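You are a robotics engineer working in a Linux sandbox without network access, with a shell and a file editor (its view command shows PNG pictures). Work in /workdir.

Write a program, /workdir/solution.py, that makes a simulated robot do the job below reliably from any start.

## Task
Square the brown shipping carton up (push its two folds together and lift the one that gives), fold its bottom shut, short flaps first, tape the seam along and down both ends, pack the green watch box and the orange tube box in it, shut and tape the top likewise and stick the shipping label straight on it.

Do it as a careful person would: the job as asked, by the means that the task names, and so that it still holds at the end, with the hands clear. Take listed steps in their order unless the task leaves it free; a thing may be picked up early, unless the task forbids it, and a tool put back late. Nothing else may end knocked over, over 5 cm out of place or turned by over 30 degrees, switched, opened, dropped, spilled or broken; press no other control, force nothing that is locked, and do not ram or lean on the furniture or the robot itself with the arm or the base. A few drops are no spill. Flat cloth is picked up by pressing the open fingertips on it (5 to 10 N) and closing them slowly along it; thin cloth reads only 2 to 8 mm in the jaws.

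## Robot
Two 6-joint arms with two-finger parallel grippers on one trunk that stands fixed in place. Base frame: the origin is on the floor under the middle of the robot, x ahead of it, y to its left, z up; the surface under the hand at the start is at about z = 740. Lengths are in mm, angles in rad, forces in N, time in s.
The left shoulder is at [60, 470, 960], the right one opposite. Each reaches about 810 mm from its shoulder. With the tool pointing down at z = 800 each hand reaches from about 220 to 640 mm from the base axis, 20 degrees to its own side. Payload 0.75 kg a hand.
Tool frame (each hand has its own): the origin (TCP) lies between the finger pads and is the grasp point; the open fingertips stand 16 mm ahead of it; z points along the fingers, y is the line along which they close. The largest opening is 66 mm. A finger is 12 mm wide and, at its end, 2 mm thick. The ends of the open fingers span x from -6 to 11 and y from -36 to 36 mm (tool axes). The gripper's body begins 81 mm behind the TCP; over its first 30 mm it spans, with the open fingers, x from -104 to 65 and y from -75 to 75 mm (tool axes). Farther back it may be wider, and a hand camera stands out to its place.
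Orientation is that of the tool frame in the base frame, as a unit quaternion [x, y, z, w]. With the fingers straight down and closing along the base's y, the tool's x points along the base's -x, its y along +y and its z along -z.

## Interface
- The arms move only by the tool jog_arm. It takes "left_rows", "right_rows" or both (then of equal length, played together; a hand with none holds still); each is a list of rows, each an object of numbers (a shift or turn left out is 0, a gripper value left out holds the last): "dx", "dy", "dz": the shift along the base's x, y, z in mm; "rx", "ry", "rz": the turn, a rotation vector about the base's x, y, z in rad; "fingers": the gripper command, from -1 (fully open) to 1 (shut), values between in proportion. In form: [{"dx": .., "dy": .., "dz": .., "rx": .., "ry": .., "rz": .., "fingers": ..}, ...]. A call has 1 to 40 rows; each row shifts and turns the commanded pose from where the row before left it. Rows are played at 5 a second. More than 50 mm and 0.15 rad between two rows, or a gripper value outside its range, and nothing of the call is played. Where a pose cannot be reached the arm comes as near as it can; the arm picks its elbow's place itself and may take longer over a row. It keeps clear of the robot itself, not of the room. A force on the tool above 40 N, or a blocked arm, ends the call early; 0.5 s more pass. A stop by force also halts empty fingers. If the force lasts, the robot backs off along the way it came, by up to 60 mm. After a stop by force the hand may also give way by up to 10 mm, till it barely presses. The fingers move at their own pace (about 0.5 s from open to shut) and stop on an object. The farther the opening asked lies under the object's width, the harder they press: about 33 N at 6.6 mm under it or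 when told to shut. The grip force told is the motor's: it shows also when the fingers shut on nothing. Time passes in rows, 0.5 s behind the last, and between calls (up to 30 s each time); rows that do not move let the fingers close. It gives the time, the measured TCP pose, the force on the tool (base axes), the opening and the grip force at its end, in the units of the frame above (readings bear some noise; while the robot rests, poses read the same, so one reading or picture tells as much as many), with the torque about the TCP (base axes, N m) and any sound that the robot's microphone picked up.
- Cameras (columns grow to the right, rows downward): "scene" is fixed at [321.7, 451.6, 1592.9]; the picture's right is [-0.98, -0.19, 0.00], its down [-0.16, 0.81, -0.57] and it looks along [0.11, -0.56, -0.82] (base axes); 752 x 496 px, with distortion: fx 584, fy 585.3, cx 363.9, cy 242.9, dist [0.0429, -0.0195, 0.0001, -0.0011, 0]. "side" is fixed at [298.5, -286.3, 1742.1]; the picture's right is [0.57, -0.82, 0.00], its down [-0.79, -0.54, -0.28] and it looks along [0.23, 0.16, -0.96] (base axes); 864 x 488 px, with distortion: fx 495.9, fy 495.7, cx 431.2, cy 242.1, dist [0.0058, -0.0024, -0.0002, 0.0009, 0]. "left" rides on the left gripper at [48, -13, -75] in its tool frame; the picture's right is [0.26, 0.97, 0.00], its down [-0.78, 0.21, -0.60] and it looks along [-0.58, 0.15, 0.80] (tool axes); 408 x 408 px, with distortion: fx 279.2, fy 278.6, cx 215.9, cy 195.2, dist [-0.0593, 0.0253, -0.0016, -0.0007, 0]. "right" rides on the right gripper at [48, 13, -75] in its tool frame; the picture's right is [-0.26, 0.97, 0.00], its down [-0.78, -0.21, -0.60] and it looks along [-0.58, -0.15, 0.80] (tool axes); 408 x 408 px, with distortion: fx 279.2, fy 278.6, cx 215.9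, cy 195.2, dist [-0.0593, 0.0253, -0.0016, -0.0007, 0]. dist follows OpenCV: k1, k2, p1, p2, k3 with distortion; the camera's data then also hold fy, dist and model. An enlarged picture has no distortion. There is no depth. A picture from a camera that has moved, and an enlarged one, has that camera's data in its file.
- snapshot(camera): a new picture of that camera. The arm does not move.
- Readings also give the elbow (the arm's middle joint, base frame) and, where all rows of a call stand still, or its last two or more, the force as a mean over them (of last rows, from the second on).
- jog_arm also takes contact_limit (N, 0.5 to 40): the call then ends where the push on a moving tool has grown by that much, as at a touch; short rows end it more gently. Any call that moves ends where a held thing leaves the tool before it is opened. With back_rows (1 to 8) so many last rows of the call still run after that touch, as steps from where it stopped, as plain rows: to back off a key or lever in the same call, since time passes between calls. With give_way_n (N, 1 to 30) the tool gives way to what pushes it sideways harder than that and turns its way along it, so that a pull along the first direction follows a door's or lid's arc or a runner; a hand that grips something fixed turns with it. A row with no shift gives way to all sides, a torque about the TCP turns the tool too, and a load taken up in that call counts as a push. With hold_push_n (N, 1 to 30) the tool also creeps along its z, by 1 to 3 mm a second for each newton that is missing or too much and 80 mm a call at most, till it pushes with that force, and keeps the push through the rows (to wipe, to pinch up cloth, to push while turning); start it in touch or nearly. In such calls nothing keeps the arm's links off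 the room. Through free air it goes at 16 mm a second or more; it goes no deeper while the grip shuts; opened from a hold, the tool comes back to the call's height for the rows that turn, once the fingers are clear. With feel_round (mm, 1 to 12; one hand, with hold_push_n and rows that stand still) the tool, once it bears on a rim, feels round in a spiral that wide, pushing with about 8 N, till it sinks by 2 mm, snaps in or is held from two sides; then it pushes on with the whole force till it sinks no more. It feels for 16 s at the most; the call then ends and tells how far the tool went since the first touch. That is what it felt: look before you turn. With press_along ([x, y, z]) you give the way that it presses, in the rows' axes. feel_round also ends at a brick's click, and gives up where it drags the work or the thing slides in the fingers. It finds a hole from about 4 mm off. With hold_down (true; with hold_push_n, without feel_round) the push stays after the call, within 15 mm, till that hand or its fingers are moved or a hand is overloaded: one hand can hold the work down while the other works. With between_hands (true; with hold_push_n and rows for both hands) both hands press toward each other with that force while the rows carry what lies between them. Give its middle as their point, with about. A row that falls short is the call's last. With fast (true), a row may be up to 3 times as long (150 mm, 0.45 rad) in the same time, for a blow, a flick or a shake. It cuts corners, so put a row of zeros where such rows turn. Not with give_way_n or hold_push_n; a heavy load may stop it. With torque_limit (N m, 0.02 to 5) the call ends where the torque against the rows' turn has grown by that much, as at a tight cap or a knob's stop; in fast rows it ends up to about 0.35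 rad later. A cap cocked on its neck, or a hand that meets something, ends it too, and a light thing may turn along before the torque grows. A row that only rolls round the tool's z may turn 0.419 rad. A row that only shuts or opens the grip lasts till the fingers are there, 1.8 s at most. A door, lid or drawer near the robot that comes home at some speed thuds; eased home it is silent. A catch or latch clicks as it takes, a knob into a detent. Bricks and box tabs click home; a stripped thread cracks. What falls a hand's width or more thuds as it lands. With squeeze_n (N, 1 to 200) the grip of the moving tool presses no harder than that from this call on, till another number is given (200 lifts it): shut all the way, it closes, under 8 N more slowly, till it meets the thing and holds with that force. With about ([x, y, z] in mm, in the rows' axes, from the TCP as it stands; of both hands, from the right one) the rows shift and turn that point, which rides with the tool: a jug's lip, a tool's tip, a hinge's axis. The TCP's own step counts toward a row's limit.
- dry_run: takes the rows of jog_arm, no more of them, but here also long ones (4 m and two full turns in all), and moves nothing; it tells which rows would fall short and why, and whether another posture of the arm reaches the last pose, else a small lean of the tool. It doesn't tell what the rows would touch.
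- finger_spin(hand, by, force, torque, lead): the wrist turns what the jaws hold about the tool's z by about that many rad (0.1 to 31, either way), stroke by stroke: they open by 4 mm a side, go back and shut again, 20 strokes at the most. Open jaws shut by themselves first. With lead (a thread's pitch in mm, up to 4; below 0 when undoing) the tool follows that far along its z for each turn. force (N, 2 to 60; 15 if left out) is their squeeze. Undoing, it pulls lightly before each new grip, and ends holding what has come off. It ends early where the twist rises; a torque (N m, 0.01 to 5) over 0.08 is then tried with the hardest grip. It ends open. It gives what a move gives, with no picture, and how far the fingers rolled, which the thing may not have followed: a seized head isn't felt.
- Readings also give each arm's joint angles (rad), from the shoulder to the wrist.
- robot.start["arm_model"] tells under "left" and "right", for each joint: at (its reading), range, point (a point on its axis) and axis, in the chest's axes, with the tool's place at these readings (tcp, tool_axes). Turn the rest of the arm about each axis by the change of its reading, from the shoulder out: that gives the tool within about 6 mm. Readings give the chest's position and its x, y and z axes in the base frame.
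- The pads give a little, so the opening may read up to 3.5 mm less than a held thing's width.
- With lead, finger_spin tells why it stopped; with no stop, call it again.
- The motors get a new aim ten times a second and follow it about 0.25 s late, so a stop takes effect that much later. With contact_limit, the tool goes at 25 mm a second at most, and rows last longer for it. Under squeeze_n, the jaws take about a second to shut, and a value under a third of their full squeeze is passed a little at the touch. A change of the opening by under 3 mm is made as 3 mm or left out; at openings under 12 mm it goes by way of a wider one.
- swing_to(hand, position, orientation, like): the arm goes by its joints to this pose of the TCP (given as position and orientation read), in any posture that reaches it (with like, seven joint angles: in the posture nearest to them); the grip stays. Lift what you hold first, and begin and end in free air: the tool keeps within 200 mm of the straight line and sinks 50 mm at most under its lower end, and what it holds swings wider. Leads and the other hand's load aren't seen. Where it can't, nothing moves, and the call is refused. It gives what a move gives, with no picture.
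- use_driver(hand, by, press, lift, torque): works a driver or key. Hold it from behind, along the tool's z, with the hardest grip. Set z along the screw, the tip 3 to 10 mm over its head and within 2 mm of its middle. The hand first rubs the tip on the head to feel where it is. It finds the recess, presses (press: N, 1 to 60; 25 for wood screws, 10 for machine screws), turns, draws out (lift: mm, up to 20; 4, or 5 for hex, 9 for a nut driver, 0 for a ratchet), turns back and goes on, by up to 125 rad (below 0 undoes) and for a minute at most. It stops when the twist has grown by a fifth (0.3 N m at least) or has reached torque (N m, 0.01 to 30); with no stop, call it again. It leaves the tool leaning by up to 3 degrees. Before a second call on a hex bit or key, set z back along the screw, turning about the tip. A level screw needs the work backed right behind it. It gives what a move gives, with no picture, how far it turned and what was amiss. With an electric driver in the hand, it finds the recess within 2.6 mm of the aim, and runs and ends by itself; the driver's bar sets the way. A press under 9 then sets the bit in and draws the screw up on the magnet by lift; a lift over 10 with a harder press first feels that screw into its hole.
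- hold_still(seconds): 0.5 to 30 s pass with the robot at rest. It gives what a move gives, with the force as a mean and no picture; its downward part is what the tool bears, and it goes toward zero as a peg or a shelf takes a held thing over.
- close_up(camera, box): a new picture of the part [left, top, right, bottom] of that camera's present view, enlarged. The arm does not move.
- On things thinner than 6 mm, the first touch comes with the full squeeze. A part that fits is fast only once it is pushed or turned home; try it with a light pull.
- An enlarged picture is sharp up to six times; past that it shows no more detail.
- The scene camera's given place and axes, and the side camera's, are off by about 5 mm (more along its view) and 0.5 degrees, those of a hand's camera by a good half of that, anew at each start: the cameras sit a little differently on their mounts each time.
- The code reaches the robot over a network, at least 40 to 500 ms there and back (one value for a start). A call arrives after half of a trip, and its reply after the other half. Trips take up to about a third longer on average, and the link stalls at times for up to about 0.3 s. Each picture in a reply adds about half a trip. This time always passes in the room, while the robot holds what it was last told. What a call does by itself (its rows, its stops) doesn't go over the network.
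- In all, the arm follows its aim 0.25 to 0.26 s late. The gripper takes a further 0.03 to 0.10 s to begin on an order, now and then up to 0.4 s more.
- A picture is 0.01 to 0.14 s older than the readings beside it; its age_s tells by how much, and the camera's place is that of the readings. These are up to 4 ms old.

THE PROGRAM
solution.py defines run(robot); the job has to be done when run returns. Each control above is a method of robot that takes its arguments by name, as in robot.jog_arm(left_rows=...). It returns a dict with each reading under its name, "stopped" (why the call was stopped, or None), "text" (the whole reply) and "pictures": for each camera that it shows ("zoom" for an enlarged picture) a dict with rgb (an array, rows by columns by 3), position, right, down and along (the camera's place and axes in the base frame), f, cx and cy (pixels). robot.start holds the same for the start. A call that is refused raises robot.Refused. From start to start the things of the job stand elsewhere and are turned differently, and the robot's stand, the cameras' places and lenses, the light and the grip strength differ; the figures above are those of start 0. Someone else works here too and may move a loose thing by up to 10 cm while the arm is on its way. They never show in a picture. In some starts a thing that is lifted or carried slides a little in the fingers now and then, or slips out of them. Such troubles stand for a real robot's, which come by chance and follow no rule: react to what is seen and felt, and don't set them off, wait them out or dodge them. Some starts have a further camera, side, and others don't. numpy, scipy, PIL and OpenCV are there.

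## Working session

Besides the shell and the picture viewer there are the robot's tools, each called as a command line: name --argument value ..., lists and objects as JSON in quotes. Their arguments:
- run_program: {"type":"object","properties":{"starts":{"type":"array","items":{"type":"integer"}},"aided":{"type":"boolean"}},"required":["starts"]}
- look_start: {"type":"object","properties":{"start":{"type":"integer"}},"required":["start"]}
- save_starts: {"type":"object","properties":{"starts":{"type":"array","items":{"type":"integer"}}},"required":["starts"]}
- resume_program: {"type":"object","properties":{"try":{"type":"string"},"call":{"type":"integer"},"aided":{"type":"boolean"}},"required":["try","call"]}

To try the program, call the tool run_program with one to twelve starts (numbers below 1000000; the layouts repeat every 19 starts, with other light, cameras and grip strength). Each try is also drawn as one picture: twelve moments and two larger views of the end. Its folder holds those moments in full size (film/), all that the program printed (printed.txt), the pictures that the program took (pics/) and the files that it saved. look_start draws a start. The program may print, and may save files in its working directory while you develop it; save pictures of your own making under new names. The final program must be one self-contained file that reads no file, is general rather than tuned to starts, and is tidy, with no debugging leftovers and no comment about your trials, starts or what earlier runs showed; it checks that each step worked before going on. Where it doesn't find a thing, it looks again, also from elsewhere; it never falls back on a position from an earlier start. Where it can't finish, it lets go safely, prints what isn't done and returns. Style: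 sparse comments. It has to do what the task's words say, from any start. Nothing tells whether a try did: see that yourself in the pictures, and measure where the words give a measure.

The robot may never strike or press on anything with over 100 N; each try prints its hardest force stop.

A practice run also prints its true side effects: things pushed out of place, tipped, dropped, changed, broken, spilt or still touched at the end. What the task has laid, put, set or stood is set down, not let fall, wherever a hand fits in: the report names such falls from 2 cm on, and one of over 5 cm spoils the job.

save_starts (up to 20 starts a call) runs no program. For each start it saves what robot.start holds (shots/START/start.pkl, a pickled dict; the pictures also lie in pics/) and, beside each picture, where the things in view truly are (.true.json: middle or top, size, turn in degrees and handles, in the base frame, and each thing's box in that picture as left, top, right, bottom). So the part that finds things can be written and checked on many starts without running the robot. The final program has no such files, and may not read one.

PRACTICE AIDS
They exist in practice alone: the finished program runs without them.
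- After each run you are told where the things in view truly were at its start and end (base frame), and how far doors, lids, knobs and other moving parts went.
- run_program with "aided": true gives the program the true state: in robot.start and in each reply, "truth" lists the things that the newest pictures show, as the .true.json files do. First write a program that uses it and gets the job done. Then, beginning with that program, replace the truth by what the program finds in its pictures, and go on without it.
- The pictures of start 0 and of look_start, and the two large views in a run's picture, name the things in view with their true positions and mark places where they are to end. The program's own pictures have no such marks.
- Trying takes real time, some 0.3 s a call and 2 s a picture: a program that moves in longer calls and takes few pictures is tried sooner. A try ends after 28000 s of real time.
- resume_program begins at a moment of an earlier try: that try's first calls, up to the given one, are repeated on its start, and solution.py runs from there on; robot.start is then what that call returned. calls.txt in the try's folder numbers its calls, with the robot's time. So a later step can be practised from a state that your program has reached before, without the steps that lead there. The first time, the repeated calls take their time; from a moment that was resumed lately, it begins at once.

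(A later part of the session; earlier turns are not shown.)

```bash
cd /workdir; ls; wc -l src/*.py; ls runs | tail -20; cat dev/mk.sh; cat dev/exp.py
```

```text
__pycache__
dev
pics
runs
shots
solution.py
src
src_074
src_081
start0
v
   121 src/00_geometry.py
   322 src/10_motion.py
   136 src/20_body.py
    75 src/25_things.py
   268 src/28_sight.py
   153 src/30_flat.py
   109 src/50_hands.py
   191 src/55_survey.py
   327 src/60_square.py
   155 src/65_shut.py
   265 src/70_tape.py
   243 src/75_pack.py
   100 src/80_label.py
    65 src/85_job.py
    13 src/90_run.py
  2543 total
075_start67
076_start0
077_start61
078_start61
079_start61
080_start61
081_start61
082_start76
082_start77
082_start78
082_start79
082_start80
082_start81
082_start82
082_start83
082_start84
082_start85
083_start76
084_start76
085_start76
#!/bin/bash
# mk.sh [run-dir-prefix stage]   (embeds the checkpoint after that stage)
cd /workdir; cat src/[0-8]*.py dev/xlib.py dev/xjob.py > solution.py
python3 - "$@" >> solution.py <<'P'
import sys,glob,pickle,zlib
a=sys.argv[1:]
if len(a)>1:
    d=sorted(glob.glob('/workdir/runs/%s'%a[0]) or glob.glob('/workdir/runs/%s*'%a[0]))[-1]; b=open(d+'/ck%02d.pkl'%int(a[1]),'rb').read()
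    print('STATE =',repr(b)); s=pickle.loads(zlib.decompress(b)); sys.stderr.write('resume %s call %d after %s\n'%(d.split('/')[-1],s['n'],s['done'][-1]))
else: print('STATE = None')
P
cat dev/exp.py >> solution.py; python3 -m py_compile solution.py
class Dev(Truthful, Job):
    labels = ('laying',)


def run(robot):
    xrun(robot, Dev, 99, STATE)
```

```bash
cd /workdir; cat src/55_survey.py src/75_pack.py
```

```text
# How each thing looks, the region in which it is sought, the step of the search and the yaws.
SOUGHT = {'flat': (flat_model(), (280, -520), (640, 120), 20, np.arange(0, 180, 8)),
          'leaflet': (leaflet_model(), (650, -520), (960, 120), 20, np.arange(-30, 31, 6)),
          'gun': (gun_model(), (280, -780), (720, -170), 12, np.arange(-176, 181, 8)),
          'label': (label_model(), (440, -160), (720, 360), 10, np.arange(-48, 49, 8)),
          'green': (box_model('green'), (210, -130), (600, 420), 9, np.arange(0, 360, 15)),
          'orange': (box_model('orange'), (210, -130), (600, 420), 8, np.arange(0, 360, 15)),
          'board': (board_model(), (270, -60), (540, 360), 15, np.arange(-40, 41, 8))}
SHAPES = {'flat': block(6 * Z, np.eye(3), (SPAN, 258, 12)), 'leaflet': leaflet_solids(), 'gun': placed(GUN, 29 * Z, np.eye(3)),
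          'label': np.concatenate([block(vec(26, 0, FEEDER[2] / 2), np.eye(3), FEEDER), block(FEEDER[2] * Z, np.eye(3), (*LABEL, 2))]),
          'board': block(BOARD[2] / 2 * Z, np.eye(3), BOARD),
          **{name: block((BOARD[2] + size[2] / 2) * Z, np.eye(3), size) for name, size in GOODS.items()}}


class Surveying(Hands):
    def view(self, name, P=None, half=0):
        cam = self.rig.zoom(name, P, half) if half and name not in HANDS else self.rig.look(name)
        free = free_view(self.rig, cam)
        if name not in self.grey:
            self.grey[name] = table_tone(cam, free)
        return View(cam, free, self.grey[name])

    def views(self, points, least=0.25):
        """Pictures from all cameras that see enough of these points."""
        middle = points.mean(0)
        half = np.linalg.norm(points - middle, axis=1).max() + 70
        near = [h for h in HANDS if norm(self.rig.arms[h].point - middle) < 520]
        return [self.view(name, middle, half) for name in [*self.rig.fixed, *near] if self.share(name, points) >= least]

    def watch(self, arm, points, distance, anew=False, steep=False):
        """Takes the hand to where its camera sees the points and the arm hides few of them from the fixed cameras."""
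        postures = view_postures(arm, points.mean(0), distance, self.rng, 0.4 if steep else 0.85) + [arm.goal_q] * (not anew and not steep)
        ways = np.array([norm((q - arm.goal_q) * (3, 3, 2, 1, 1.5, 0.7)) for q in postures])
        picks = np.argsort(abs(ways - 2.5 * anew))[:50]
        gap = clearance(arm, [postures[i] for i in picks], self.around(arm), 66)
        worth = {i: sum((1.5 if name == arm.name else 1) * self.share(name, points, {arm: postures[i]}) for name in (arm.name, *self.rig.fixed))
                 - 0.12 * abs(ways[i] - 2.5 * anew) for i in picks[gap > 35]}
        if worth and ways[max(worth, key=worth.get)]:
            self.travel(arm, postures[max(worth, key=worth.get)], None if len(arm.held) else OPEN)

    def lay(self, name, pose):
        self.poses[name] = pose
        self.things[name] = placed(SHAPES[name], on_table(pose, 0 * Z), rot_z(pose[2]))

    def match(self, name, views, near=None):
        """The thing's pose in these pictures, first sought near its last place, or None."""
        model, low, high, step, yaws = SOUGHT[name]
        others = [self.things[n] for n in self.poses if n in self.things and n not in (name, 'board') and not {n, name} <= set(GOODS)]
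        others.append(above(self.carton.panels(), TABLE + 45) if self.carton else solids())
        views = [view.without(np.concatenate(others)) for view in views]
        for wide in [False] * (near is not None) + [True]:
            guesses = model.search(views, low, high, step, np.radians(yaws)) if wide else [near]
            if name == 'flat' and wide:
                guesses = [guesses[0], guesses[0] + (0, 0, math.pi)]
            pose, clear, shown = model.fit(views, guesses, 1.5 * step)
            if name in GOODS:  # it may rest on the board, on the table or on both
                fits = {floor: box_model(name, floor).fit(views, [pose], 8) for floor in (9, 4, 0)}
                self.floors[name] = max(fits, key=lambda floor: fits[floor][1] + 0.003 * floor)
                pose, clear, shown = fits[self.floors[name]]
            like = model.resemblance(views, pose)
            self.matched(name, views, pose, clear, shown, like)
            if shown > 0.4 and clear > (0.3 if name == 'leaflet' else 0.38) and like > (0.06 if name in ('leaflet', 'orange') else 0.15):
                return vec(*pose[:2], wrap(pose[2]))
        return None

    def matched(self, *found):
        pass

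    def find(self, name, arm, first=0, distance=340):
        """Looks for a thing from where the hands are, and then from elsewhere."""
        _, low, high, _, _ = SOUGHT[name]
        for attempt in range(first, 5):
            if name in self.things and attempt < 2:
                points = self.things[name][:, :8].reshape(-1, 3)
                points = np.vstack([points, (points + points.mean(0)) / 2])
            else:
                points, distance = grid(*(np.array([low, high]).T * 0.8 + np.add(low, high)[:, None] * 0.1), TABLE + 30, 70), 430
            if attempt:
                self.watch(arm, points, distance, attempt > 1)
            self.seen = self.views(points)
            pose = self.match(name, self.seen, self.poses.get(name))
            if pose is not None:
                self.lay(name, pose)
                return pose
        raise Trouble('the %s is not to be seen' % name)

    def still_there(self, name, within=9, turn=0.12):
        """A last look from close by, before the hand closes in."""
        before = self.poses[name]
        pose = self.match(name, self.views(block_edges(self.things[name], 40)[:, :3]), before)
        if pose is not None and (norm((pose - before)[:2]) > within or abs(math.sin(pose[2] - before[2])) > turn):
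            self.lay(name, pose)
            raise Trouble('the %s has been moved' % name)

    def carton_points(self):
        return inner_points(self.carton.panels()[:8], 90)

    def see_carton(self, arm, bends=True):
        """Measures the opened carton; the hand goes to look, and looks again from elsewhere if need be."""
        for attempt in range(5):
            points = self.carton_points()
            self.watch(arm, np.vstack([points, WORK[::3]]) if attempt > 1 else points, 400 + 20 * attempt, attempt > 0)
            self.seen = self.views(points)
            for wide in (False, True):
                box, clear, shown = fit_carton(self.seen, self.carton, wide, bends)
                self.fitted(box, clear, shown, arm)
                if clear > 0.31 - 0.02 * attempt and shown > 0.6:
                    self.carton = box
                    return
        raise Trouble('the carton is not to be seen standing')

    def fitted(self, *found):
        pass

    def carton_still_there(self):
        self.seen = self.views(self.carton_points())
        pose, clear, shown = carton_model(self.carton).fit(self.seen, [self.carton.pose], 5)
        self.fitted(self.carton.moved(pose), clear, shown, None)
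        if shown > 0.4 and clear < 0.21:
            raise Trouble('the carton has been moved')

    def calibrate(self):
        """Finds the arms' and cameras' errors from pictures of the flat carton."""
        rig = self.rig

        def sight(name, pose, wide):
            cam = self.view(name, on_table(pose, 0 * Z), 270).cam
            found = match_flat(cam, free_view(rig, cam), pose, wide)
            return [(name, cam, found)] if found else []

        pose = self.poses['flat']
        for _ in range(3):
            sights = [s for name in rig.fixed for s in sight(name, pose, 18)]
            for arm, side in ((self.left, 1), (self.right, -1)):
                target = on_table(pose, side * np.clip(-200 - side * pose[1], 0, 100) * np.sign(math.sin(pose[2])) * X)
                postures = view_postures(arm, target, 335, self.rng)
                self.park(self.other(arm))
                postures = telling_views(arm, [q for q, gap in zip(postures, clearance(arm, postures, self.around(arm), 66)) if gap > 40], 6)
                while postures:
                    self.travel(arm, postures.pop(int(np.argmin([abs(q - arm.goal_q).sum() for q in postures]))), OPEN)
                    sights += sight(arm.name, pose, 48)
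            self.watch(self.right, on_table(pose, grid((-170, 170), (-120, 120), 5, 60)), 430)
            now = self.match('flat', [self.view(name) for name in rig.fixed], pose)
            if now is not None and norm((now - pose) * (1, 1, 200)) > 12:
                pose = now
            elif min(sum(name == hand for name, _, _ in sights) for hand in HANDS) >= 4:
                pose, misfit = self.adjust(pose, sights)
                if max(misfit) < 1.5:
                    return self.lay('flat', pose)
        raise Trouble('the arms could not be measured against the cameras')

    def adjust(self, pose, sights):
        return adjust(self.rig, pose, sights)

    def survey(self):
        rig, left, right = self.rig, self.left, self.right
        self.things = {'table': solids(corners((180, 1100), (-900, 900), (300, TABLE))), 'unseen': solids(corners((180, 1100), (-900, 900), (TABLE, TABLE + 90))),
                       'leaflet': placed(leaflet_solids(500), vec(725, -200, TABLE), np.eye(3))}
        self.park(left)
        for attempt in range(3):
            self.watch(right, WORK, 430, attempt > 0)
            views = [self.view(name) for name in rig.fixed]
            for name in ('flat', 'leaflet'):
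                for some in [views] + [[view] for view in views]:  # the cameras do not quite agree yet
                    pose = self.match(name, some)
                    if pose is not None:
                        self.lay(name, pose)
                        break
            if 'flat' in self.poses:
                break
        else:
            raise Trouble('the flat carton is not to be seen')
        self.calibrate()
        seen = []
        for arm, names, region in ((right, ['gun'], grid((320, 600), (-680, -400), TABLE + 30, 70)),
                                   (left, ['label', 'green', 'orange', 'board'], grid((280, 640), (-20, 300), TABLE + 30, 70))):
            self.watch(arm, region, 420)
            views = self.views(region)
            seen += views
            for name in names:
                pose = self.match(name, views)
                self.lay(name, self.find(name, arm, 1) if pose is None else pose)
        seen += [self.view(name) for name in rig.fixed]
        pose = self.match('leaflet', seen, self.poses.get('leaflet'))
        if pose is not None:
            self.lay('leaflet', pose)
        self.edge = table_edge([view.without(np.concatenate([self.things[name] for name in self.poses])) for view in seen])
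        del self.things['unseen']
        self.park(left)


INSIDE = 6  # the height of the carton's floor


class Packing(Taping):
    def quarter_roll(self, middle, R0, first):
        """Rolls the carton onto its next face, away from the robot."""
        half = vec(LONG / 2 + CARD, SHORT / 2 + CARD, (HEIGHT + FLAP + CARD) / 2)
        goal, turn = vec(*self.place[:2], 0), wrap(self.place[2] - math.atan2(R0[1, 0], R0[0, 0]))
        steps = [(0, 0, 32), (0, 0, 1)] + [(t, 18, 1) for t in np.linspace(0, 1, 7)] + [(1, 0, 1), (1, 0, 32)]

        def roll(side):
            way = []
            for t, up, off in steps:
                angle = (t + (not first)) * math.pi / 2
                R = rot_z(t * turn) @ R0 @ rot_y(angle)
                centre = (middle + t * (goal - middle)) * (1, 1, 0) + (TABLE + abs(R[2]) @ half + up) * Z
                a = rad(8) * math.cos(angle)
                hand = frame(R @ vec(0, -side * math.cos(a), -math.sin(a)), R[:, 0] * (side if first else -side))
                way.append(with_point(TIP, centre + R @ vec(-35, side * (half[1] + off), 45 if first else -24), hand))
            return way

        self.clasp(roll, R0[:, 1])
        self.things['bulk'] = block(goal + (TABLE + 108) * Z, rot_z(self.place[2]), (186, 157, 217))

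    def turn_over(self):
        x, y, yaw = self.place
        self.stow_gun()
        if self.carton and self.carton.lower[LEFT] < 45:
            self.quarter_roll(self.carton.p, self.carton.R, True)
            self.carton = None
        if not self.carton:
            self.quarter_roll(vec(x, y, 0), rot_z(yaw), False)
            del self.things['bulk']
            self.carton = Carton(vec(x, y, TABLE + HEIGHT + 2), rot_z(yaw), 0, (0, 0, 0, 0), (90, 90, 90, 90))
            self.note('turned')
        self.park(self.left)
        self.see_carton(self.right)

    def grips(self, name, tilts):
        """Ways to hold a box by its long sides, as poses in its own frame, the better ones first."""
        for along, cost in ((-12, 0), (0, 0), (12, 2), (-20, 4)):
            for tilt in tilts:
                yield with_point(TIP, vec(along, 0, GOODS[name][2] / 2 - 15), fork(-X, 90 - tilt)), cost

    def plan_packing(self, name, floor, spots):
        """The arm and its grip, and where the carton is to stand while it takes the box."""
        self.places, best = self.free_places(), (-99, None)
        cartons = [self.carton] + [self.carton.moved(place) for place in self.places]
        for arm in (self.left, self.right):
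            for grip, cost in self.grips(name, (18, 24, 12, 6)):
                if best[0] > 7 - cost:
                    break
                takes = [min(10, self.taking(arm, name, grip, carton)[0]) for carton in cartons]
                if max(takes) < -2:
                    continue
                for j, under in enumerate(cartons):
                    put = self.putting(arm, name, grip, under, floor, spots(arm))[0]
                    for i, take in enumerate(takes):
                        worth = min(take, put) - cost - 3 * (i > 0) - 3 * (i != j) - 0.1 * (i + j)
                        if min(take, put) >= -2 and worth > best[0] and (i == j or (arm is self.left and j > 0)):
                            best = worth, (arm, grip, cartons[i].pose)
        self.planned((name, round(best[0], 1), best[1] and (best[1][0].name, best[1][1][0], best[1][1][1][:, 2], best[1][2])))
        return best[1]

    def taking(self, arm, name, grip, carton):
        pose, things = self.poses[name], self.around(arm, (name, 'arm', 'carton'), [carton.panels()])
        centre = on_table(pose, (self.floors[name] + GOODS[name][2] / 2) * Z)
        ways = [[(centre + B @ grip[0] + up * Z, B @ grip[1]) for up in (75, 40, 0)] for B in (rot_z(pose[2]), rot_z(pose[2] + math.pi))]
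        return max(((*self.rate(arm, way, things, min(66, GOODS[name][1] + 14)), way) for way in ways), key=lambda t: t[0])

    def putting(self, arm, name, grip, carton, floor, spots):
        size, held, tried = GOODS[name], arm.held, []
        arm.held = placed(block(np.zeros(3), np.eye(3), size), -grip[1].T @ grip[0], grip[1].T)
        for x, y, yaw in spots:
            centre, B = carton.at(x, y, 0) * (1, 1, 0) + (floor + size[2] / 2) * Z, carton.R @ rot_z(rad(yaw))
            way = [(centre + B @ grip[0] + carton.R @ vec(0, back * arm.side, up), B @ grip[1]) for back, up in ((35, 945 - floor), (12, 870 - floor), (0, 45), (0, 0))]
            tried.append((*self.rate(arm, way, carton.panels()[:8], size[1] + 6, enough=10), way, arm.held))
        arm.held = held
        return max(tried, key=lambda t: t[0])

    def holds(self, arm, name):
        return abs(arm.opening - GOODS[name][1] + 1.5) < 4

    def check_grip(self, arm, name):
        if not self.holds(arm, name):
            raise Trouble('the %s box is not in the hand' % name)

    def grasp(self, arm, name, grip):
        rig = self.rig
        arm.tip = np.zeros(3)
        self.park(self.other(arm))
        _, q, way = self.taking(arm, name, grip, self.carton)
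        self.travel(arm, q, max(OPEN, 1 - (GOODS[name][1] + 14) / 33))
        self.still_there(name)
        for pose in way[1:]:
            rig.move({arm: [pose]}, step=12)
            rig.settle(arm)
        rig.go(arm, grip=SHUT, rest=7, squeeze_n=10)
        self.note('gripped')
        self.check_grip(arm, name)
        self.hold(arm, self.things.pop(name))
        self.carried = arm, name, way
        return way

    def set_down(self, arm, name, way):
        """Lowers the held box to the last of these poses, and comes back without it."""
        rig = self.rig
        rig.move({arm: way[:-1]}, step=15)
        rig.settle(arm)
        rig.move({arm: [(way[-1][0] + 12 * Z, way[-1][1])]}, step=10)
        self.note('low')
        rig.move({arm: [(way[-1][0] - 4 * Z, None)]}, step=3, rest=2)
        self.note('set')
        arm.let_go()
        self.carried = None
        rig.go(arm, grip=1 - (GOODS[name][1] + 8) / 33, rest=3, squeeze_n=200)
        rig.move({arm: way[-2::-1]}, step=15)
        self.note('packed')

    def set_back(self):
        arm, name, way = self.carried
        self.travel(arm, arm.solve(*way[0])[0])
        self.set_down(arm, name, way)
        self.lay(name, self.poses[name])

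    def pull_clear(self, name, more=solids()):
        """Sets a box that is hemmed in down where there is more room round it."""
        tried = [(min(8, self.taking(arm, name, grip, self.carton.moved(place))[0]) - cost - 3 * (i > 0), arm, grip, place)
                 for i, place in enumerate([self.carton.pose] + self.places) for arm in (self.left, self.right) for grip, cost in self.grips(name, (32, 18, 0))]
        room, arm, grip, place = max(tried, key=lambda t: t[0])
        if room < -6:
            raise Trouble('no hand can take the %s box' % name)
        self.bring_carton(place)
        board, raised = self.things['board'], self.floors[name] > 0
        others = np.concatenate([self.around(arm, (name, 'table', 'arm') + ('board',) * raised), more])
        _, q, way = self.taking(arm, name, grip, self.carton)

        def worth(d):
            middle = on_table(self.poses[name], 5 * Z) + d
            if middle[0] < self.edge + 50 or arm.trace([(p + d, R) for p, R in way], q)[0] < 0.03:
                return -99
            if raised and gaps(block(middle, np.eye(3), (4, 4, 4)), board)[0] > 0:
                return -99
            return gaps(placed(self.things[name], d, np.eye(3)), others)[0] - 0.15 * norm(d)

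        d = max(grid((-90, 90), (-90, 90), 0, 15), key=worth)
        self.planned(('pull', name, round(room), d))
        self.grasp(arm, name, grip)
        self.set_down(arm, name, [(way[-1][0] + shift, way[-1][1]) for shift in (14 * Z, d + 14 * Z, d)])
        self.leave(arm, 60 * Z)
        self.lay(name, self.poses[name] + d)

    def see_inside(self, name):
        """The box's place in the carton's frame, or None if it is not in there."""
        self.see_carton(self.right)
        box = self.carton
        for attempt in range(2):
            points = box.p + grid((-70, 70), (-40, 40), -50, 35) @ box.R.T
            self.watch(self.right, points, 300, attempt > 0, steep=True)
            views, fits = self.views(points), []
            for floor in {INSIDE, INSIDE + GOODS['green'][2] * (name == 'orange')}:
                model = box_model(name, floor)
                shown = [view.without(above(box.panels()[:8], TABLE + floor + GOODS[name][2])) for view in views]
                pose, clear, _ = model.fit(shown, model.search(shown, box.p - (85, 55, 0), box.p + (85, 55, 0), 9, np.radians(range(0, 360, 15))))
                like = model.resemblance(shown, pose)
                self.matched(name, shown, pose, clear, _, like)
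                fits += [(like * clear, pose)] * int(like > 0.15 and clear > 0.36)
            if fits:
                return (on_table(max(fits, key=lambda fit: fit[0])[1], 0 * Z) - box.p) @ box.R
        return None

    def pick(self, name, floor, spots):
        for _ in range(3):
            self.park(self.right)
            self.find(name, self.left, 1, 280)
            self.park(self.left)
            plan = self.plan_packing(name, floor, spots)
            if plan:
                break
            self.pull_clear(name)
        else:
            raise Trouble('no hand can put the %s box into the carton' % name)
        arm, self.grip, place = plan
        self.bring_carton(place)
        way = self.grasp(arm, name, self.grip)
        self.tried.add(name)
        self.rig.move({arm: way[:1]}, step=15, rest=3)
        self.note('lifted')

    def pack(self, name, floor, spots):
        if not self.carried:
            spot = self.see_inside(name) if name in self.tried else None
            if spot is not None:
                return spot
            self.pick(name, floor, spots)
        arm = self.carried[0]
        self.check_grip(arm, name)
        for within in (8, 3) if arm is self.left else ():
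            places = [self.carton.pose] + self.places
            rooms = [self.putting(arm, name, self.grip, self.carton.moved(place), floor, spots(arm))[0] - 5 * (i > 0) - 0.1 * i for i, place in enumerate(places)]
            if np.argmax(rooms):
                self.travel(arm, arm.solve(vec(340, 260, 980), arm.goal[1])[0])
                self.bring_carton(places[np.argmax(rooms)], within)
        room, q, way, arm.held = self.putting(arm, name, self.grip, self.carton, floor, spots(arm))
        if room < -4:
            self.set_back()
            raise Trouble('the %s box does not go in' % name)
        self.park(self.other(arm))
        self.travel(arm, q)
        self.check_grip(arm, name)
        self.carton_still_there()
        self.rig.settle(arm)
        self.set_down(arm, name, way)
        self.park(self.left)
        spot = self.see_inside(name)
        if spot is None:
            raise Trouble('the %s box is not in the carton' % name)
        return spot

    def free_places(self):
        """Places for the carton, from as near to the left arm as the things allow towards the right."""
        things, places = np.concatenate([s for name, s in self.things.items() if name != 'table']), []
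        for x in (max(self.edge + 115, 370), max(self.edge + 80, 305)):
            ys = [y for y in range(-50, -330, -5) if gaps(block(vec(x, y, TABLE + 50), np.eye(3), (217, 157, 90)), things)[0] > 12]
            places += [(x, y, 0.0) for y in (ys[:1] if places else ys[::9][:4])]
        return places

    def packed(self, name):
        self.things.pop(name, None)
        self.poses.pop(name, None)

    def pack_green(self):
        """The boxes go one on the other in the middle, where the short flaps pass them."""
        self.stack = self.pack('green', TABLE + INSIDE, lambda arm: [(x, y * arm.side, yaw * arm.side) for yaw in (90, 105) for y in (-17, -8) for x in (0, -6)])
        self.packed('green')

    def pack_orange(self):
        x, y, _ = self.stack
        self.pack('orange', TABLE + INSIDE + GOODS['green'][2], lambda arm: [(x, np.clip(y, -8, 8), 90 * arm.side)])
        self.packed('orange')
        self.choose_place()
```

```bash
cd /workdir; cat src/70_tape.py src/85_job.py src/90_run.py; sed -n 1,400p src/28_sight.py | grep -n "def \|class "
```

```text
GUN_GRIP, GUN_HOLD = vec(-47, -18, -8), rot_z(rad(-5)) @ fork(X, 49)  # the handle's end bears sideways on the camera's housing
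END, TOP, LEG, LAST = LONG / 2 + CARD + 8, CARD + 8, -52, -97  # the way of the roller's axis round the carton
UPRIGHT, LOW = 72, 24  # the gun's tilt


def gun_pose(roller, G):
    return roller + G @ (GUN_GRIP - ROLLER), G @ GUN_HOLD


def handle_outline(cam):
    """Two pixels on the lower outline of the gun's handle, which lies right before the hand's camera, or None."""
    tones = cv2.GaussianBlur(raw_tones(cam), (0, 0), 1.2)
    step, red = np.linalg.norm((np.roll(tones, 2, 0) - np.roll(tones, -2, 0)) * (1, 2, 1), axis=2), ramp(tones[..., 1], 0, -0.15)
    score = step / (step + 0.12) + 0.3 * (np.roll(red, 14, 0) - np.roll(red, -14, 0))
    tried = np.linspace(corners((5,), range(100, 404), range(215, 315))[:, :2], corners((225,), range(100, 404), range(215, 315))[:, ::2], 45, axis=1)
    worth = sample(score, tried, 0).mean(1)
    return tried[worth.argmax(), [0, -1]] if worth.max() > 0.7 else None


class Taping(Shutting):
    gun_home, gun_out, sealed, swivel = None, False, False, 0.0

    def rolling(self, x, z, tilt, y=0):
        """The hand's pose with the middle of the roller at this point of the carton."""
        return gun_pose(self.carton.at(x, y, z), self.carton.R @ rot_y(rad(tilt)) @ rot(X * math.pi / 2))

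    def gauge(self):
        """The gun swivels in the fingers. This finds how far that has taken the roller to the left."""
        cam = self.rig.look('right')
        ends = handle_outline(cam)
        if ends is not None:
            p, R = self.right.place(cam.q)
            G = R @ GUN_HOLD.T
            normal, eye = np.cross(*cam.rays(ends)) @ G, (cam.pos - p) @ G + GUN_GRIP
            self.swivel = np.clip(normal @ (vec(ROLLER[0], -30, 20.6) - eye) / normal[2], -25, 25)

    def over_gun(self, pose, heights, aside=0):
        """Postures above the gun's handle. The wrist is nearly straight there, so it keeps its bend."""
        right = self.right
        p, R = gun_pose(on_table(pose, ROLLER + vec(0, aside, 29)), rot_z(pose[2]))
        grip = p, rot_z(-aside / 100) @ R
        q, room = max((right.solve(*grip, vec(0, 0.3, 2, 0.5 * s, 0.5 * s, 0)) for s in (-1, 1)), key=lambda t: min(t[1], 0.1))
        if room < 0:
            raise Trouble('the tape gun is out of reach')
        return [right.reaching(q, grip[0] + up * Z) for up in heights]

    def to_gun(self, pose):
        """The way down to the gun's handle, if it is free."""
        with contextlib.suppress(Trouble):
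            way = self.over_gun(pose, (130, 105, 80, 60, 45, 34, 24, 15, 7, 0), 4)
            if not self.gun_out or abs(pose[2]) < 0.8 and clearance(self.right, way, self.around(self.right, ('gun', 'table')), 66).min() > 8:
                return way
        return None

    def slide_gun(self, pose):
        """Takes a gun that lies awkwardly from above and slides it towards its place."""
        rig, right, ts = self.rig, self.right, np.linspace(0, 1, 9)
        right.tip, things = np.zeros(3), self.around(right, ('gun', 'table'))
        paths = [pose + np.outer(ts, (x - pose[0], y - pose[1], wrap(-pose[2]))) + np.outer(np.sin(math.pi * ts), bulge)
                 for x, y in ((520, -440), (460, -440), (520, -520)) for bulge in corners((0, -70, 70), (0, -70), (0, -0.7, 0.7))]
        paths.sort(key=lambda path: -sum(min(15, gaps(placed(SHAPES['gun'], on_table(p, 0 * Z), rot_z(p[2])), things).min()) for p in path))

        def slide(k, x, pitch, flip):
            way = [(on_table(p, vec(x, GUN_GRIP[1], 28)), fork(rot_z(p[2])[:, 0], pitch, flip)) for p in paths[k]]
            return [(way[0][0] + 80 * Z, way[0][1])] + way

        options = [(k, x, pitch, flip) for k in range(0, 12, 2) for x in (-52, -100) for pitch in (85, 105, 65, 125) for flip in (1, -1)]
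        option, way, q = self.choose(right, slide, options, things, opening=55, enough=12)
        self.travel(right, q, -0.7)
        rig.settle(right)
        rig.move({right: way[1:2]}, step=10)
        rig.go(right, grip=SHUT, rest=6, squeeze_n=12)
        rig.go(right, grip=SHUT, rest=3, squeeze_n=200)
        if 17 < right.opening < 27:
            rig.move({right: [(p + 4 * Z, R) for p, R in way[2:]]}, step=15, turn=0.08)
            self.lay('gun', paths[option[0]][-1])
        rig.go(right, grip=-0.7, rest=4)
        self.leave(right, 90 * Z)
        self.find('gun', right, 1, 380)

    def take_gun(self):
        rig, right = self.rig, self.right
        pose = self.find('gun', right, 1, 380)
        if not self.gun_out and (self.gun_home is None or norm((pose - self.gun_home)[:2]) > 30):
            self.gun_home = pose
        if self.to_gun(pose) is None:
            self.slide_gun(pose)
        way = self.to_gun(self.poses['gun'])
        if way is None:
            raise Trouble('the tape gun is out of reach')
        self.travel(right, way[0], OPEN)
        self.still_there('gun', 17, 0.35)
        for part in (way[1:5], way[5:8]):
            rig.play({right: part})
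            rig.settle(right)
        rig.play({right: way[8:]})
        rig.go(right, grip=SHUT, rest=6, squeeze_n=12)
        if rig.go(right, grip=SHUT, rest=3, squeeze_n=200):
            rig.go(right, grip=SHUT, rest=4)
        if not 17 < right.opening < 27:
            raise Trouble('the tape gun was missed')
        right.take(placed(GUN, -GUN_HOLD.T @ GUN_GRIP, GUN_HOLD.T))
        right.weight = 4.0, GUN_HOLD.T @ (vec(10, 0, 0) - GUN_GRIP)
        right.tip = GUN_HOLD.T @ (ROLLER - GUN_GRIP)
        del self.things['gun']
        self.gun_out = True
        rig.play({right: way[::-1]})
        self.note('gun')

    def roll(self, x, z, tilt, push, steer=Y, press=0 * X, y=0, **options):
        """Tells where the roller has got to. The way is trimmed by the hand's lag along the steered axes, and by the gun's play along the pressed one."""
        right, box = self.right, self.carton
        for _ in range(3):
            give, aim = self.give, vec(x, y - self.swivel, z)
            p, R = self.rolling(x, z, tilt, aim[1])
            if self.rig.move({right: [(p + box.R @ (self.trim * steer + give * press), R)]}, loads={right: box.R @ vec(push[0], 0, push[1])}, step=6, turn=0.05, **options):
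                raise Trouble('the tape gun was held up')
            at = (right.point - box.p) @ box.R
            self.trim = np.clip(self.trim + 0.7 * (aim - at), -25, 25) * steer
            self.give = np.clip((at - aim) @ press + 3, 0, 30)
            self.gauge()
            self.note('%d %d %d' % (x, z, tilt))
            if self.give < give + 4 or x == LAST:
                break
        return at

    def begin_tape(self):
        """Up the far wall and round its edge. The tape is heard to come off the roll where it takes, and to snap where it is lost."""
        rig, left, right, box = self.rig, self.left, self.right, self.carton
        roll = functools.partial(self.roll, y=5)  # the left flap stands a little proud, and the roller must get onto it
        self.trim, self.give, self.swivel = np.zeros(3), 0, 0.0
        self.travel(right, right.solve(*self.rolling(END + 28, LEG - 10, 80, 2), vec(0.8, 0.3, 1.5, 1, 1, 1.5))[0])
        rig.settle(right)
        rig.move({left: [(None, None)]}, loads={left: box.R @ vec(4, 0, -23)})
        self.gauge()
        self.note('ready')
        roll(END, LEG, 80, (-4.5, 0), Y + Z, -X, rest=3)
        rig.sounds.clear()
        for z, tilt in ((-36, 78), (-20, 75)):
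            roll(END, z, tilt, (-4.5, 0), Y + Z, -X)
        if rig.sounds[-1:] != ['rip']:
            self.leave(right, (20 + self.give) * box.R[:, 0], 35 * box.R[:, 0] + 100 * Z)
            return False
        rig.sounds.clear()
        wall = roll(END, -5, UPRIGHT, (-4.5, 0), Y + Z, -X)[0] + 2
        self.trim -= 10 * Y  # as the wall's push ends, the arm springs to the left
        roll(wall + 2, 6, UPRIGHT, (-6, 0), Y + Z)
        self.trim -= 3 * Y
        at, up = roll(wall + 1, TOP + 5, UPRIGHT, (-5, 0), Y + Z), 5
        while at[0] > wall - 17 and up < 28:
            at, up = roll(wall - 8, TOP + up, UPRIGHT, (-3, 0), Y + 0.7 * Z), up + 4
        unbroken = 'snap' not in rig.sounds
        rig.sounds.clear()
        roll(wall - 10, TOP, UPRIGHT, (-3, -8))
        self.trim += 5 * Y
        if roll(70, TOP, UPRIGHT, (-2, -7), Y, -Z)[0] < 80 and unbroken and set(rig.sounds) == {'rip'}:
            return True
        self.leave(right, (25 + self.give) * Z + 15 * box.R[:, 0], 100 * Z + 30 * box.R[:, 0])
        return False

    def along_seam(self):
        """The gun stays upright for as long as the arm allows, since that pries least at the fingers."""
        rig, left, box, roll = self.rig, self.left, self.carton, self.roll
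        way = [(None, None), (left.goal[0] + 18 * Z, None)] + [self.pressing(*ASIDE, up, 35, *self.holding) for up in (18, 0, 0)]
        rig.move({left: way}, loads={left: [0 * Z] * 4 + [box.R @ vec(-2, 0, -20)]}, step=8, rest=2)
        self.note('aside')
        rig.sounds.clear()
        turn = next((x for x in np.arange(-END - 16, -30, 4) if norm((box.at(x, 0, 0) - self.right.shoulder)[:2]) > 368), -30)
        for x in np.linspace(70, max(turn, LAST), 6)[1:]:
            roll(x, TOP, UPRIGHT, (-2, -6), Y, -Z)
        self.lower_gun(turn)
        for x in np.linspace(turn, LAST, 3) if turn > LAST + 8 else ():
            roll(x, TOP, LOW, (-2, -6), Y, -Z)
        return 'snap' not in rig.sounds and rig.sounds.count('rip') > 3

    def lower_gun(self, x):
        """Turns the gun from upright to low about the hovering roller. The wrist passes through straight, and near the shoulder."""
        rig, right, z = self.rig, self.right, TOP + 20
        spot = self.carton.at(x, 0, z)
        rig.move({right: [(right.goal[0] + (spot[2] - right.point[2]) * Z, None), self.rolling(x, z, UPRIGHT)]}, loads={right: 0 * Z}, step=8)
        q0 = right.goal_q
        q1 = right.solve(*self.rolling(x, z, LOW), q0 * (1, 1, 1, 1, -1, 1))[0]

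        def bent(angle):
            return right.reaching(q0 + (q1 - q0) * (q0[4] - angle) / (q0[4] - q1[4]), spot, right.tip)

        if (rig.play({right: [bent(a) for a in np.linspace(q0[4], 0.16, 12)]}) or rig.swing(right, bent(-0.16))
                or rig.play({right: [bent(a) for a in np.linspace(-0.16, q1[4], 14)]})):
            raise Trouble('the tape gun was held up')
        rig.settle(right)
        self.trim, self.give = np.zeros(3), 0
        self.gauge()
        self.note('after')

    def down_near_wall(self):
        """Pressed on this wall, the gun swivels to the right in the fingers, so it is aimed to the left."""
        rig, right, box = self.rig, self.right, self.carton
        roll = functools.partial(self.roll, tilt=LOW)
        for z in (TOP + 16, -4):
            roll(-END - 16, z, push=(0, 0), steer=Y + Z, y=6)
        self.give = 0
        roll(-END, -4, push=(7.5, -1), press=X, y=6)
        joined = 'snap' not in rig.sounds
        rig.sounds.clear()
        for z in (-19, -34, LEG + 4):
            roll(-END, z, push=(7.5, -1), press=X)
        self.note('near leg')
        laid = rig.sounds[:1] == ['rip']
        self.leave(right, -(25 + self.give) * box.R[:, 0] - 4 * Z, -(30 + self.give) * box.R[:, 0] + 100 * Z)
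        self.note('taped')
        return joined and laid

    def put_gun_back(self):
        rig, right = self.rig, self.right
        way = self.over_gun(self.gun_home, (130, 110, 90, 70, 52, 37, 25, 20, 15, 10, 5, 0))
        self.travel(right, way[0])
        rig.play({right: way[1:7]})
        rig.settle(right, within=3)
        right.let_go()
        rig.play({right: way[7:] + way[-1:] * 2})
        self.note('gun down')
        rig.go(right, grip=OPEN, rest=4)
        rig.play({right: way[::-1]})
        self.lay('gun', self.gun_home)
        self.gun_out = False

    def stow_gun(self):
        if self.gun_out:
            self.take_gun()
            self.put_gun_back()

    def run_tape(self):
        left, right = self.left, self.right
        self.stow_gun()
        self.bring_carton(self.place, 25)
        if self.carton.lower[LEFT] < 45 and self.carton.upper[LEFT] < 12:
            self.crease(55, {right: LEFT})
            self.see_carton(right)
        self.fold_long_flaps()
        self.hold_seam()
        for _ in range(3):
            self.take_gun()
            begun = self.begin_tape()
            self.sealed = begun and self.along_seam() & self.down_near_wall()
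            self.taped(self.sealed)
            self.put_gun_back()
            if begun:
                break
        self.release_seam()
        self.park(left)
        self.see_carton(right)

    def tape_shut(self):
        for _ in range(3):
            if not self.sealed:
                self.run_tape()
            sealed, self.sealed = self.sealed, False
            if sealed and self.carton.upper.min() > 80:
                return
        raise Trouble('the tape does not run all along the seam')

    def taped(self, *what):
        pass


class Job(Labelling):
    def steps(self):
        def shut(end):
            return [('fold the far short flap of the ' + end, lambda: self.fold_short_flap(FAR)),
                    ('fold the near short flap of the ' + end, lambda: self.fold_short_flap(NEAR)),
                    ('fold the long flaps of the %s and tape them' % end, self.tape_shut)]

        return [('find the things', self.survey), ('square the carton', self.square), *shut('bottom'),
                ('turn the carton over', self.turn_over), ('open its top', self.splay),
                ('pack the green box', self.pack_green), ('pack the orange box', self.pack_orange), *shut('top'),
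                ('stick the label on', self.label), ('put the tape gun back and clear the hands', self.finish)]

    def finish(self):
        self.stow_gun()
        self.park(self.right)

    def free(self, arm):
        """Takes a hand off the work. It keeps a box that it carries, and puts the gun back."""
        if self.carried and self.carried[0] is arm:
            if self.holds(*self.carried[:2]):
                return self.leave(arm, max(0, TABLE + 230 - arm.point[2]) * Z)
            self.carried = None
        if arm.weight[0] and arm.opening > 15:
            self.leave(arm, 60 * Z)
            return self.put_gun_back()
        arm.let_go()
        if arm is self.left and self.on_seam:
            return self.release_seam()
        if arm.point[2] < TABLE + 280:
            grip = {arm: max(OPEN, 1 - (arm.opening + 20) / 33)} if arm.opening > 1 and arm.squeeze > 3 else None
            self.rig.move({arm: [(None, None)]}, grip, {arm: 0 * Z}, rest=2, squeeze_n=200)
            self.leave(arm, 15 * Z - 30 * arm.goal[1][:, 2], 70 * Z - 60 * arm.goal[1][:, 2])

    def recover(self, why):
        for arm in (self.right, self.left):
            self.free(arm)
        empty = [arm for arm in (self.left, self.right) if not len(arm.held)]
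        for arm in empty:
            self.park(arm)
        if self.carton:
            self.see_carton(empty[-1])

    def persist(self, step, tries=8):
        trouble = None
        for _ in range(tries):
            try:
                self.retrying = trouble is not None
                if trouble:
                    self.recover(trouble)
                return step()
            except (Trouble, self.rig.robot.Refused) as why:
                trouble = why
        raise trouble

    def give_up(self):
        """Sets a carried box back where it was taken, and clears the hands."""
        if self.carried:
                self.set_back()
        for act in (self.free, self.park):
            for arm in (self.right, self.left):
                    act(arm)


def run(robot):
    job = Job(robot)
    steps = job.steps()
    for i, (_, step) in enumerate(steps):
        try:
            job.persist(step)
        except Exception as why:
            job.give_up()
            print('Stopped: %s. Not done: %s.' % (why, '; '.join(name for name, _ in steps[i:])))
            return
    print('The carton is packed, taped and labelled.')
3:def sample(image, uv, order=1):
7:def ramp(value, low, high):
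11:def on_table(pose, P):
19:def raw_tones(cam):
24:def table_tone(cam, free):
31:class View:
34:    def __init__(self, cam, free, grey):
51:    def without(self, parts):
56:    def likeness(self, weights):
59:    def contrast(self, P, along):
70:def lines(ends, step=7):
76:def block_edges(parts, step=7):
86:def circle(x, y, z, radius, count):
90:def hidden(eye, P, parts):
99:def poses_round(pose, step, turn, n, turns=None):
104:class Model:
107:    def __init__(self, patches, edges, body=solids()):
111:    def colour_score(self, views, poses, thin=1):
121:    def resemblance(self, views, pose):
127:    def edge_score(self, views, poses):
138:    def search(self, views, low, high, step, yaws):
147:    def fit(self, views, guesses, reach=12.0):
161:def grid(x, y, z, step):
165:def ring(x, y, z, step=20):
170:def box_model(name, floor=BOARD[2]):
179:def leaflet_model():
187:def gun_model():
194:def label_model(z=FEEDER[2]):
201:def board_model():
206:def flat_model():
212:def inner_points(parts, step):
218:def carton_model(box):
223:def panel_score(views, box, which):
235:def tape_edge(views, box, sign):
243:def fit_carton(views, box, wide=False, bends=True):
245:    def place(box, guesses, reach):
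249:    def bend(side, angles):
250:        def score(a):
```

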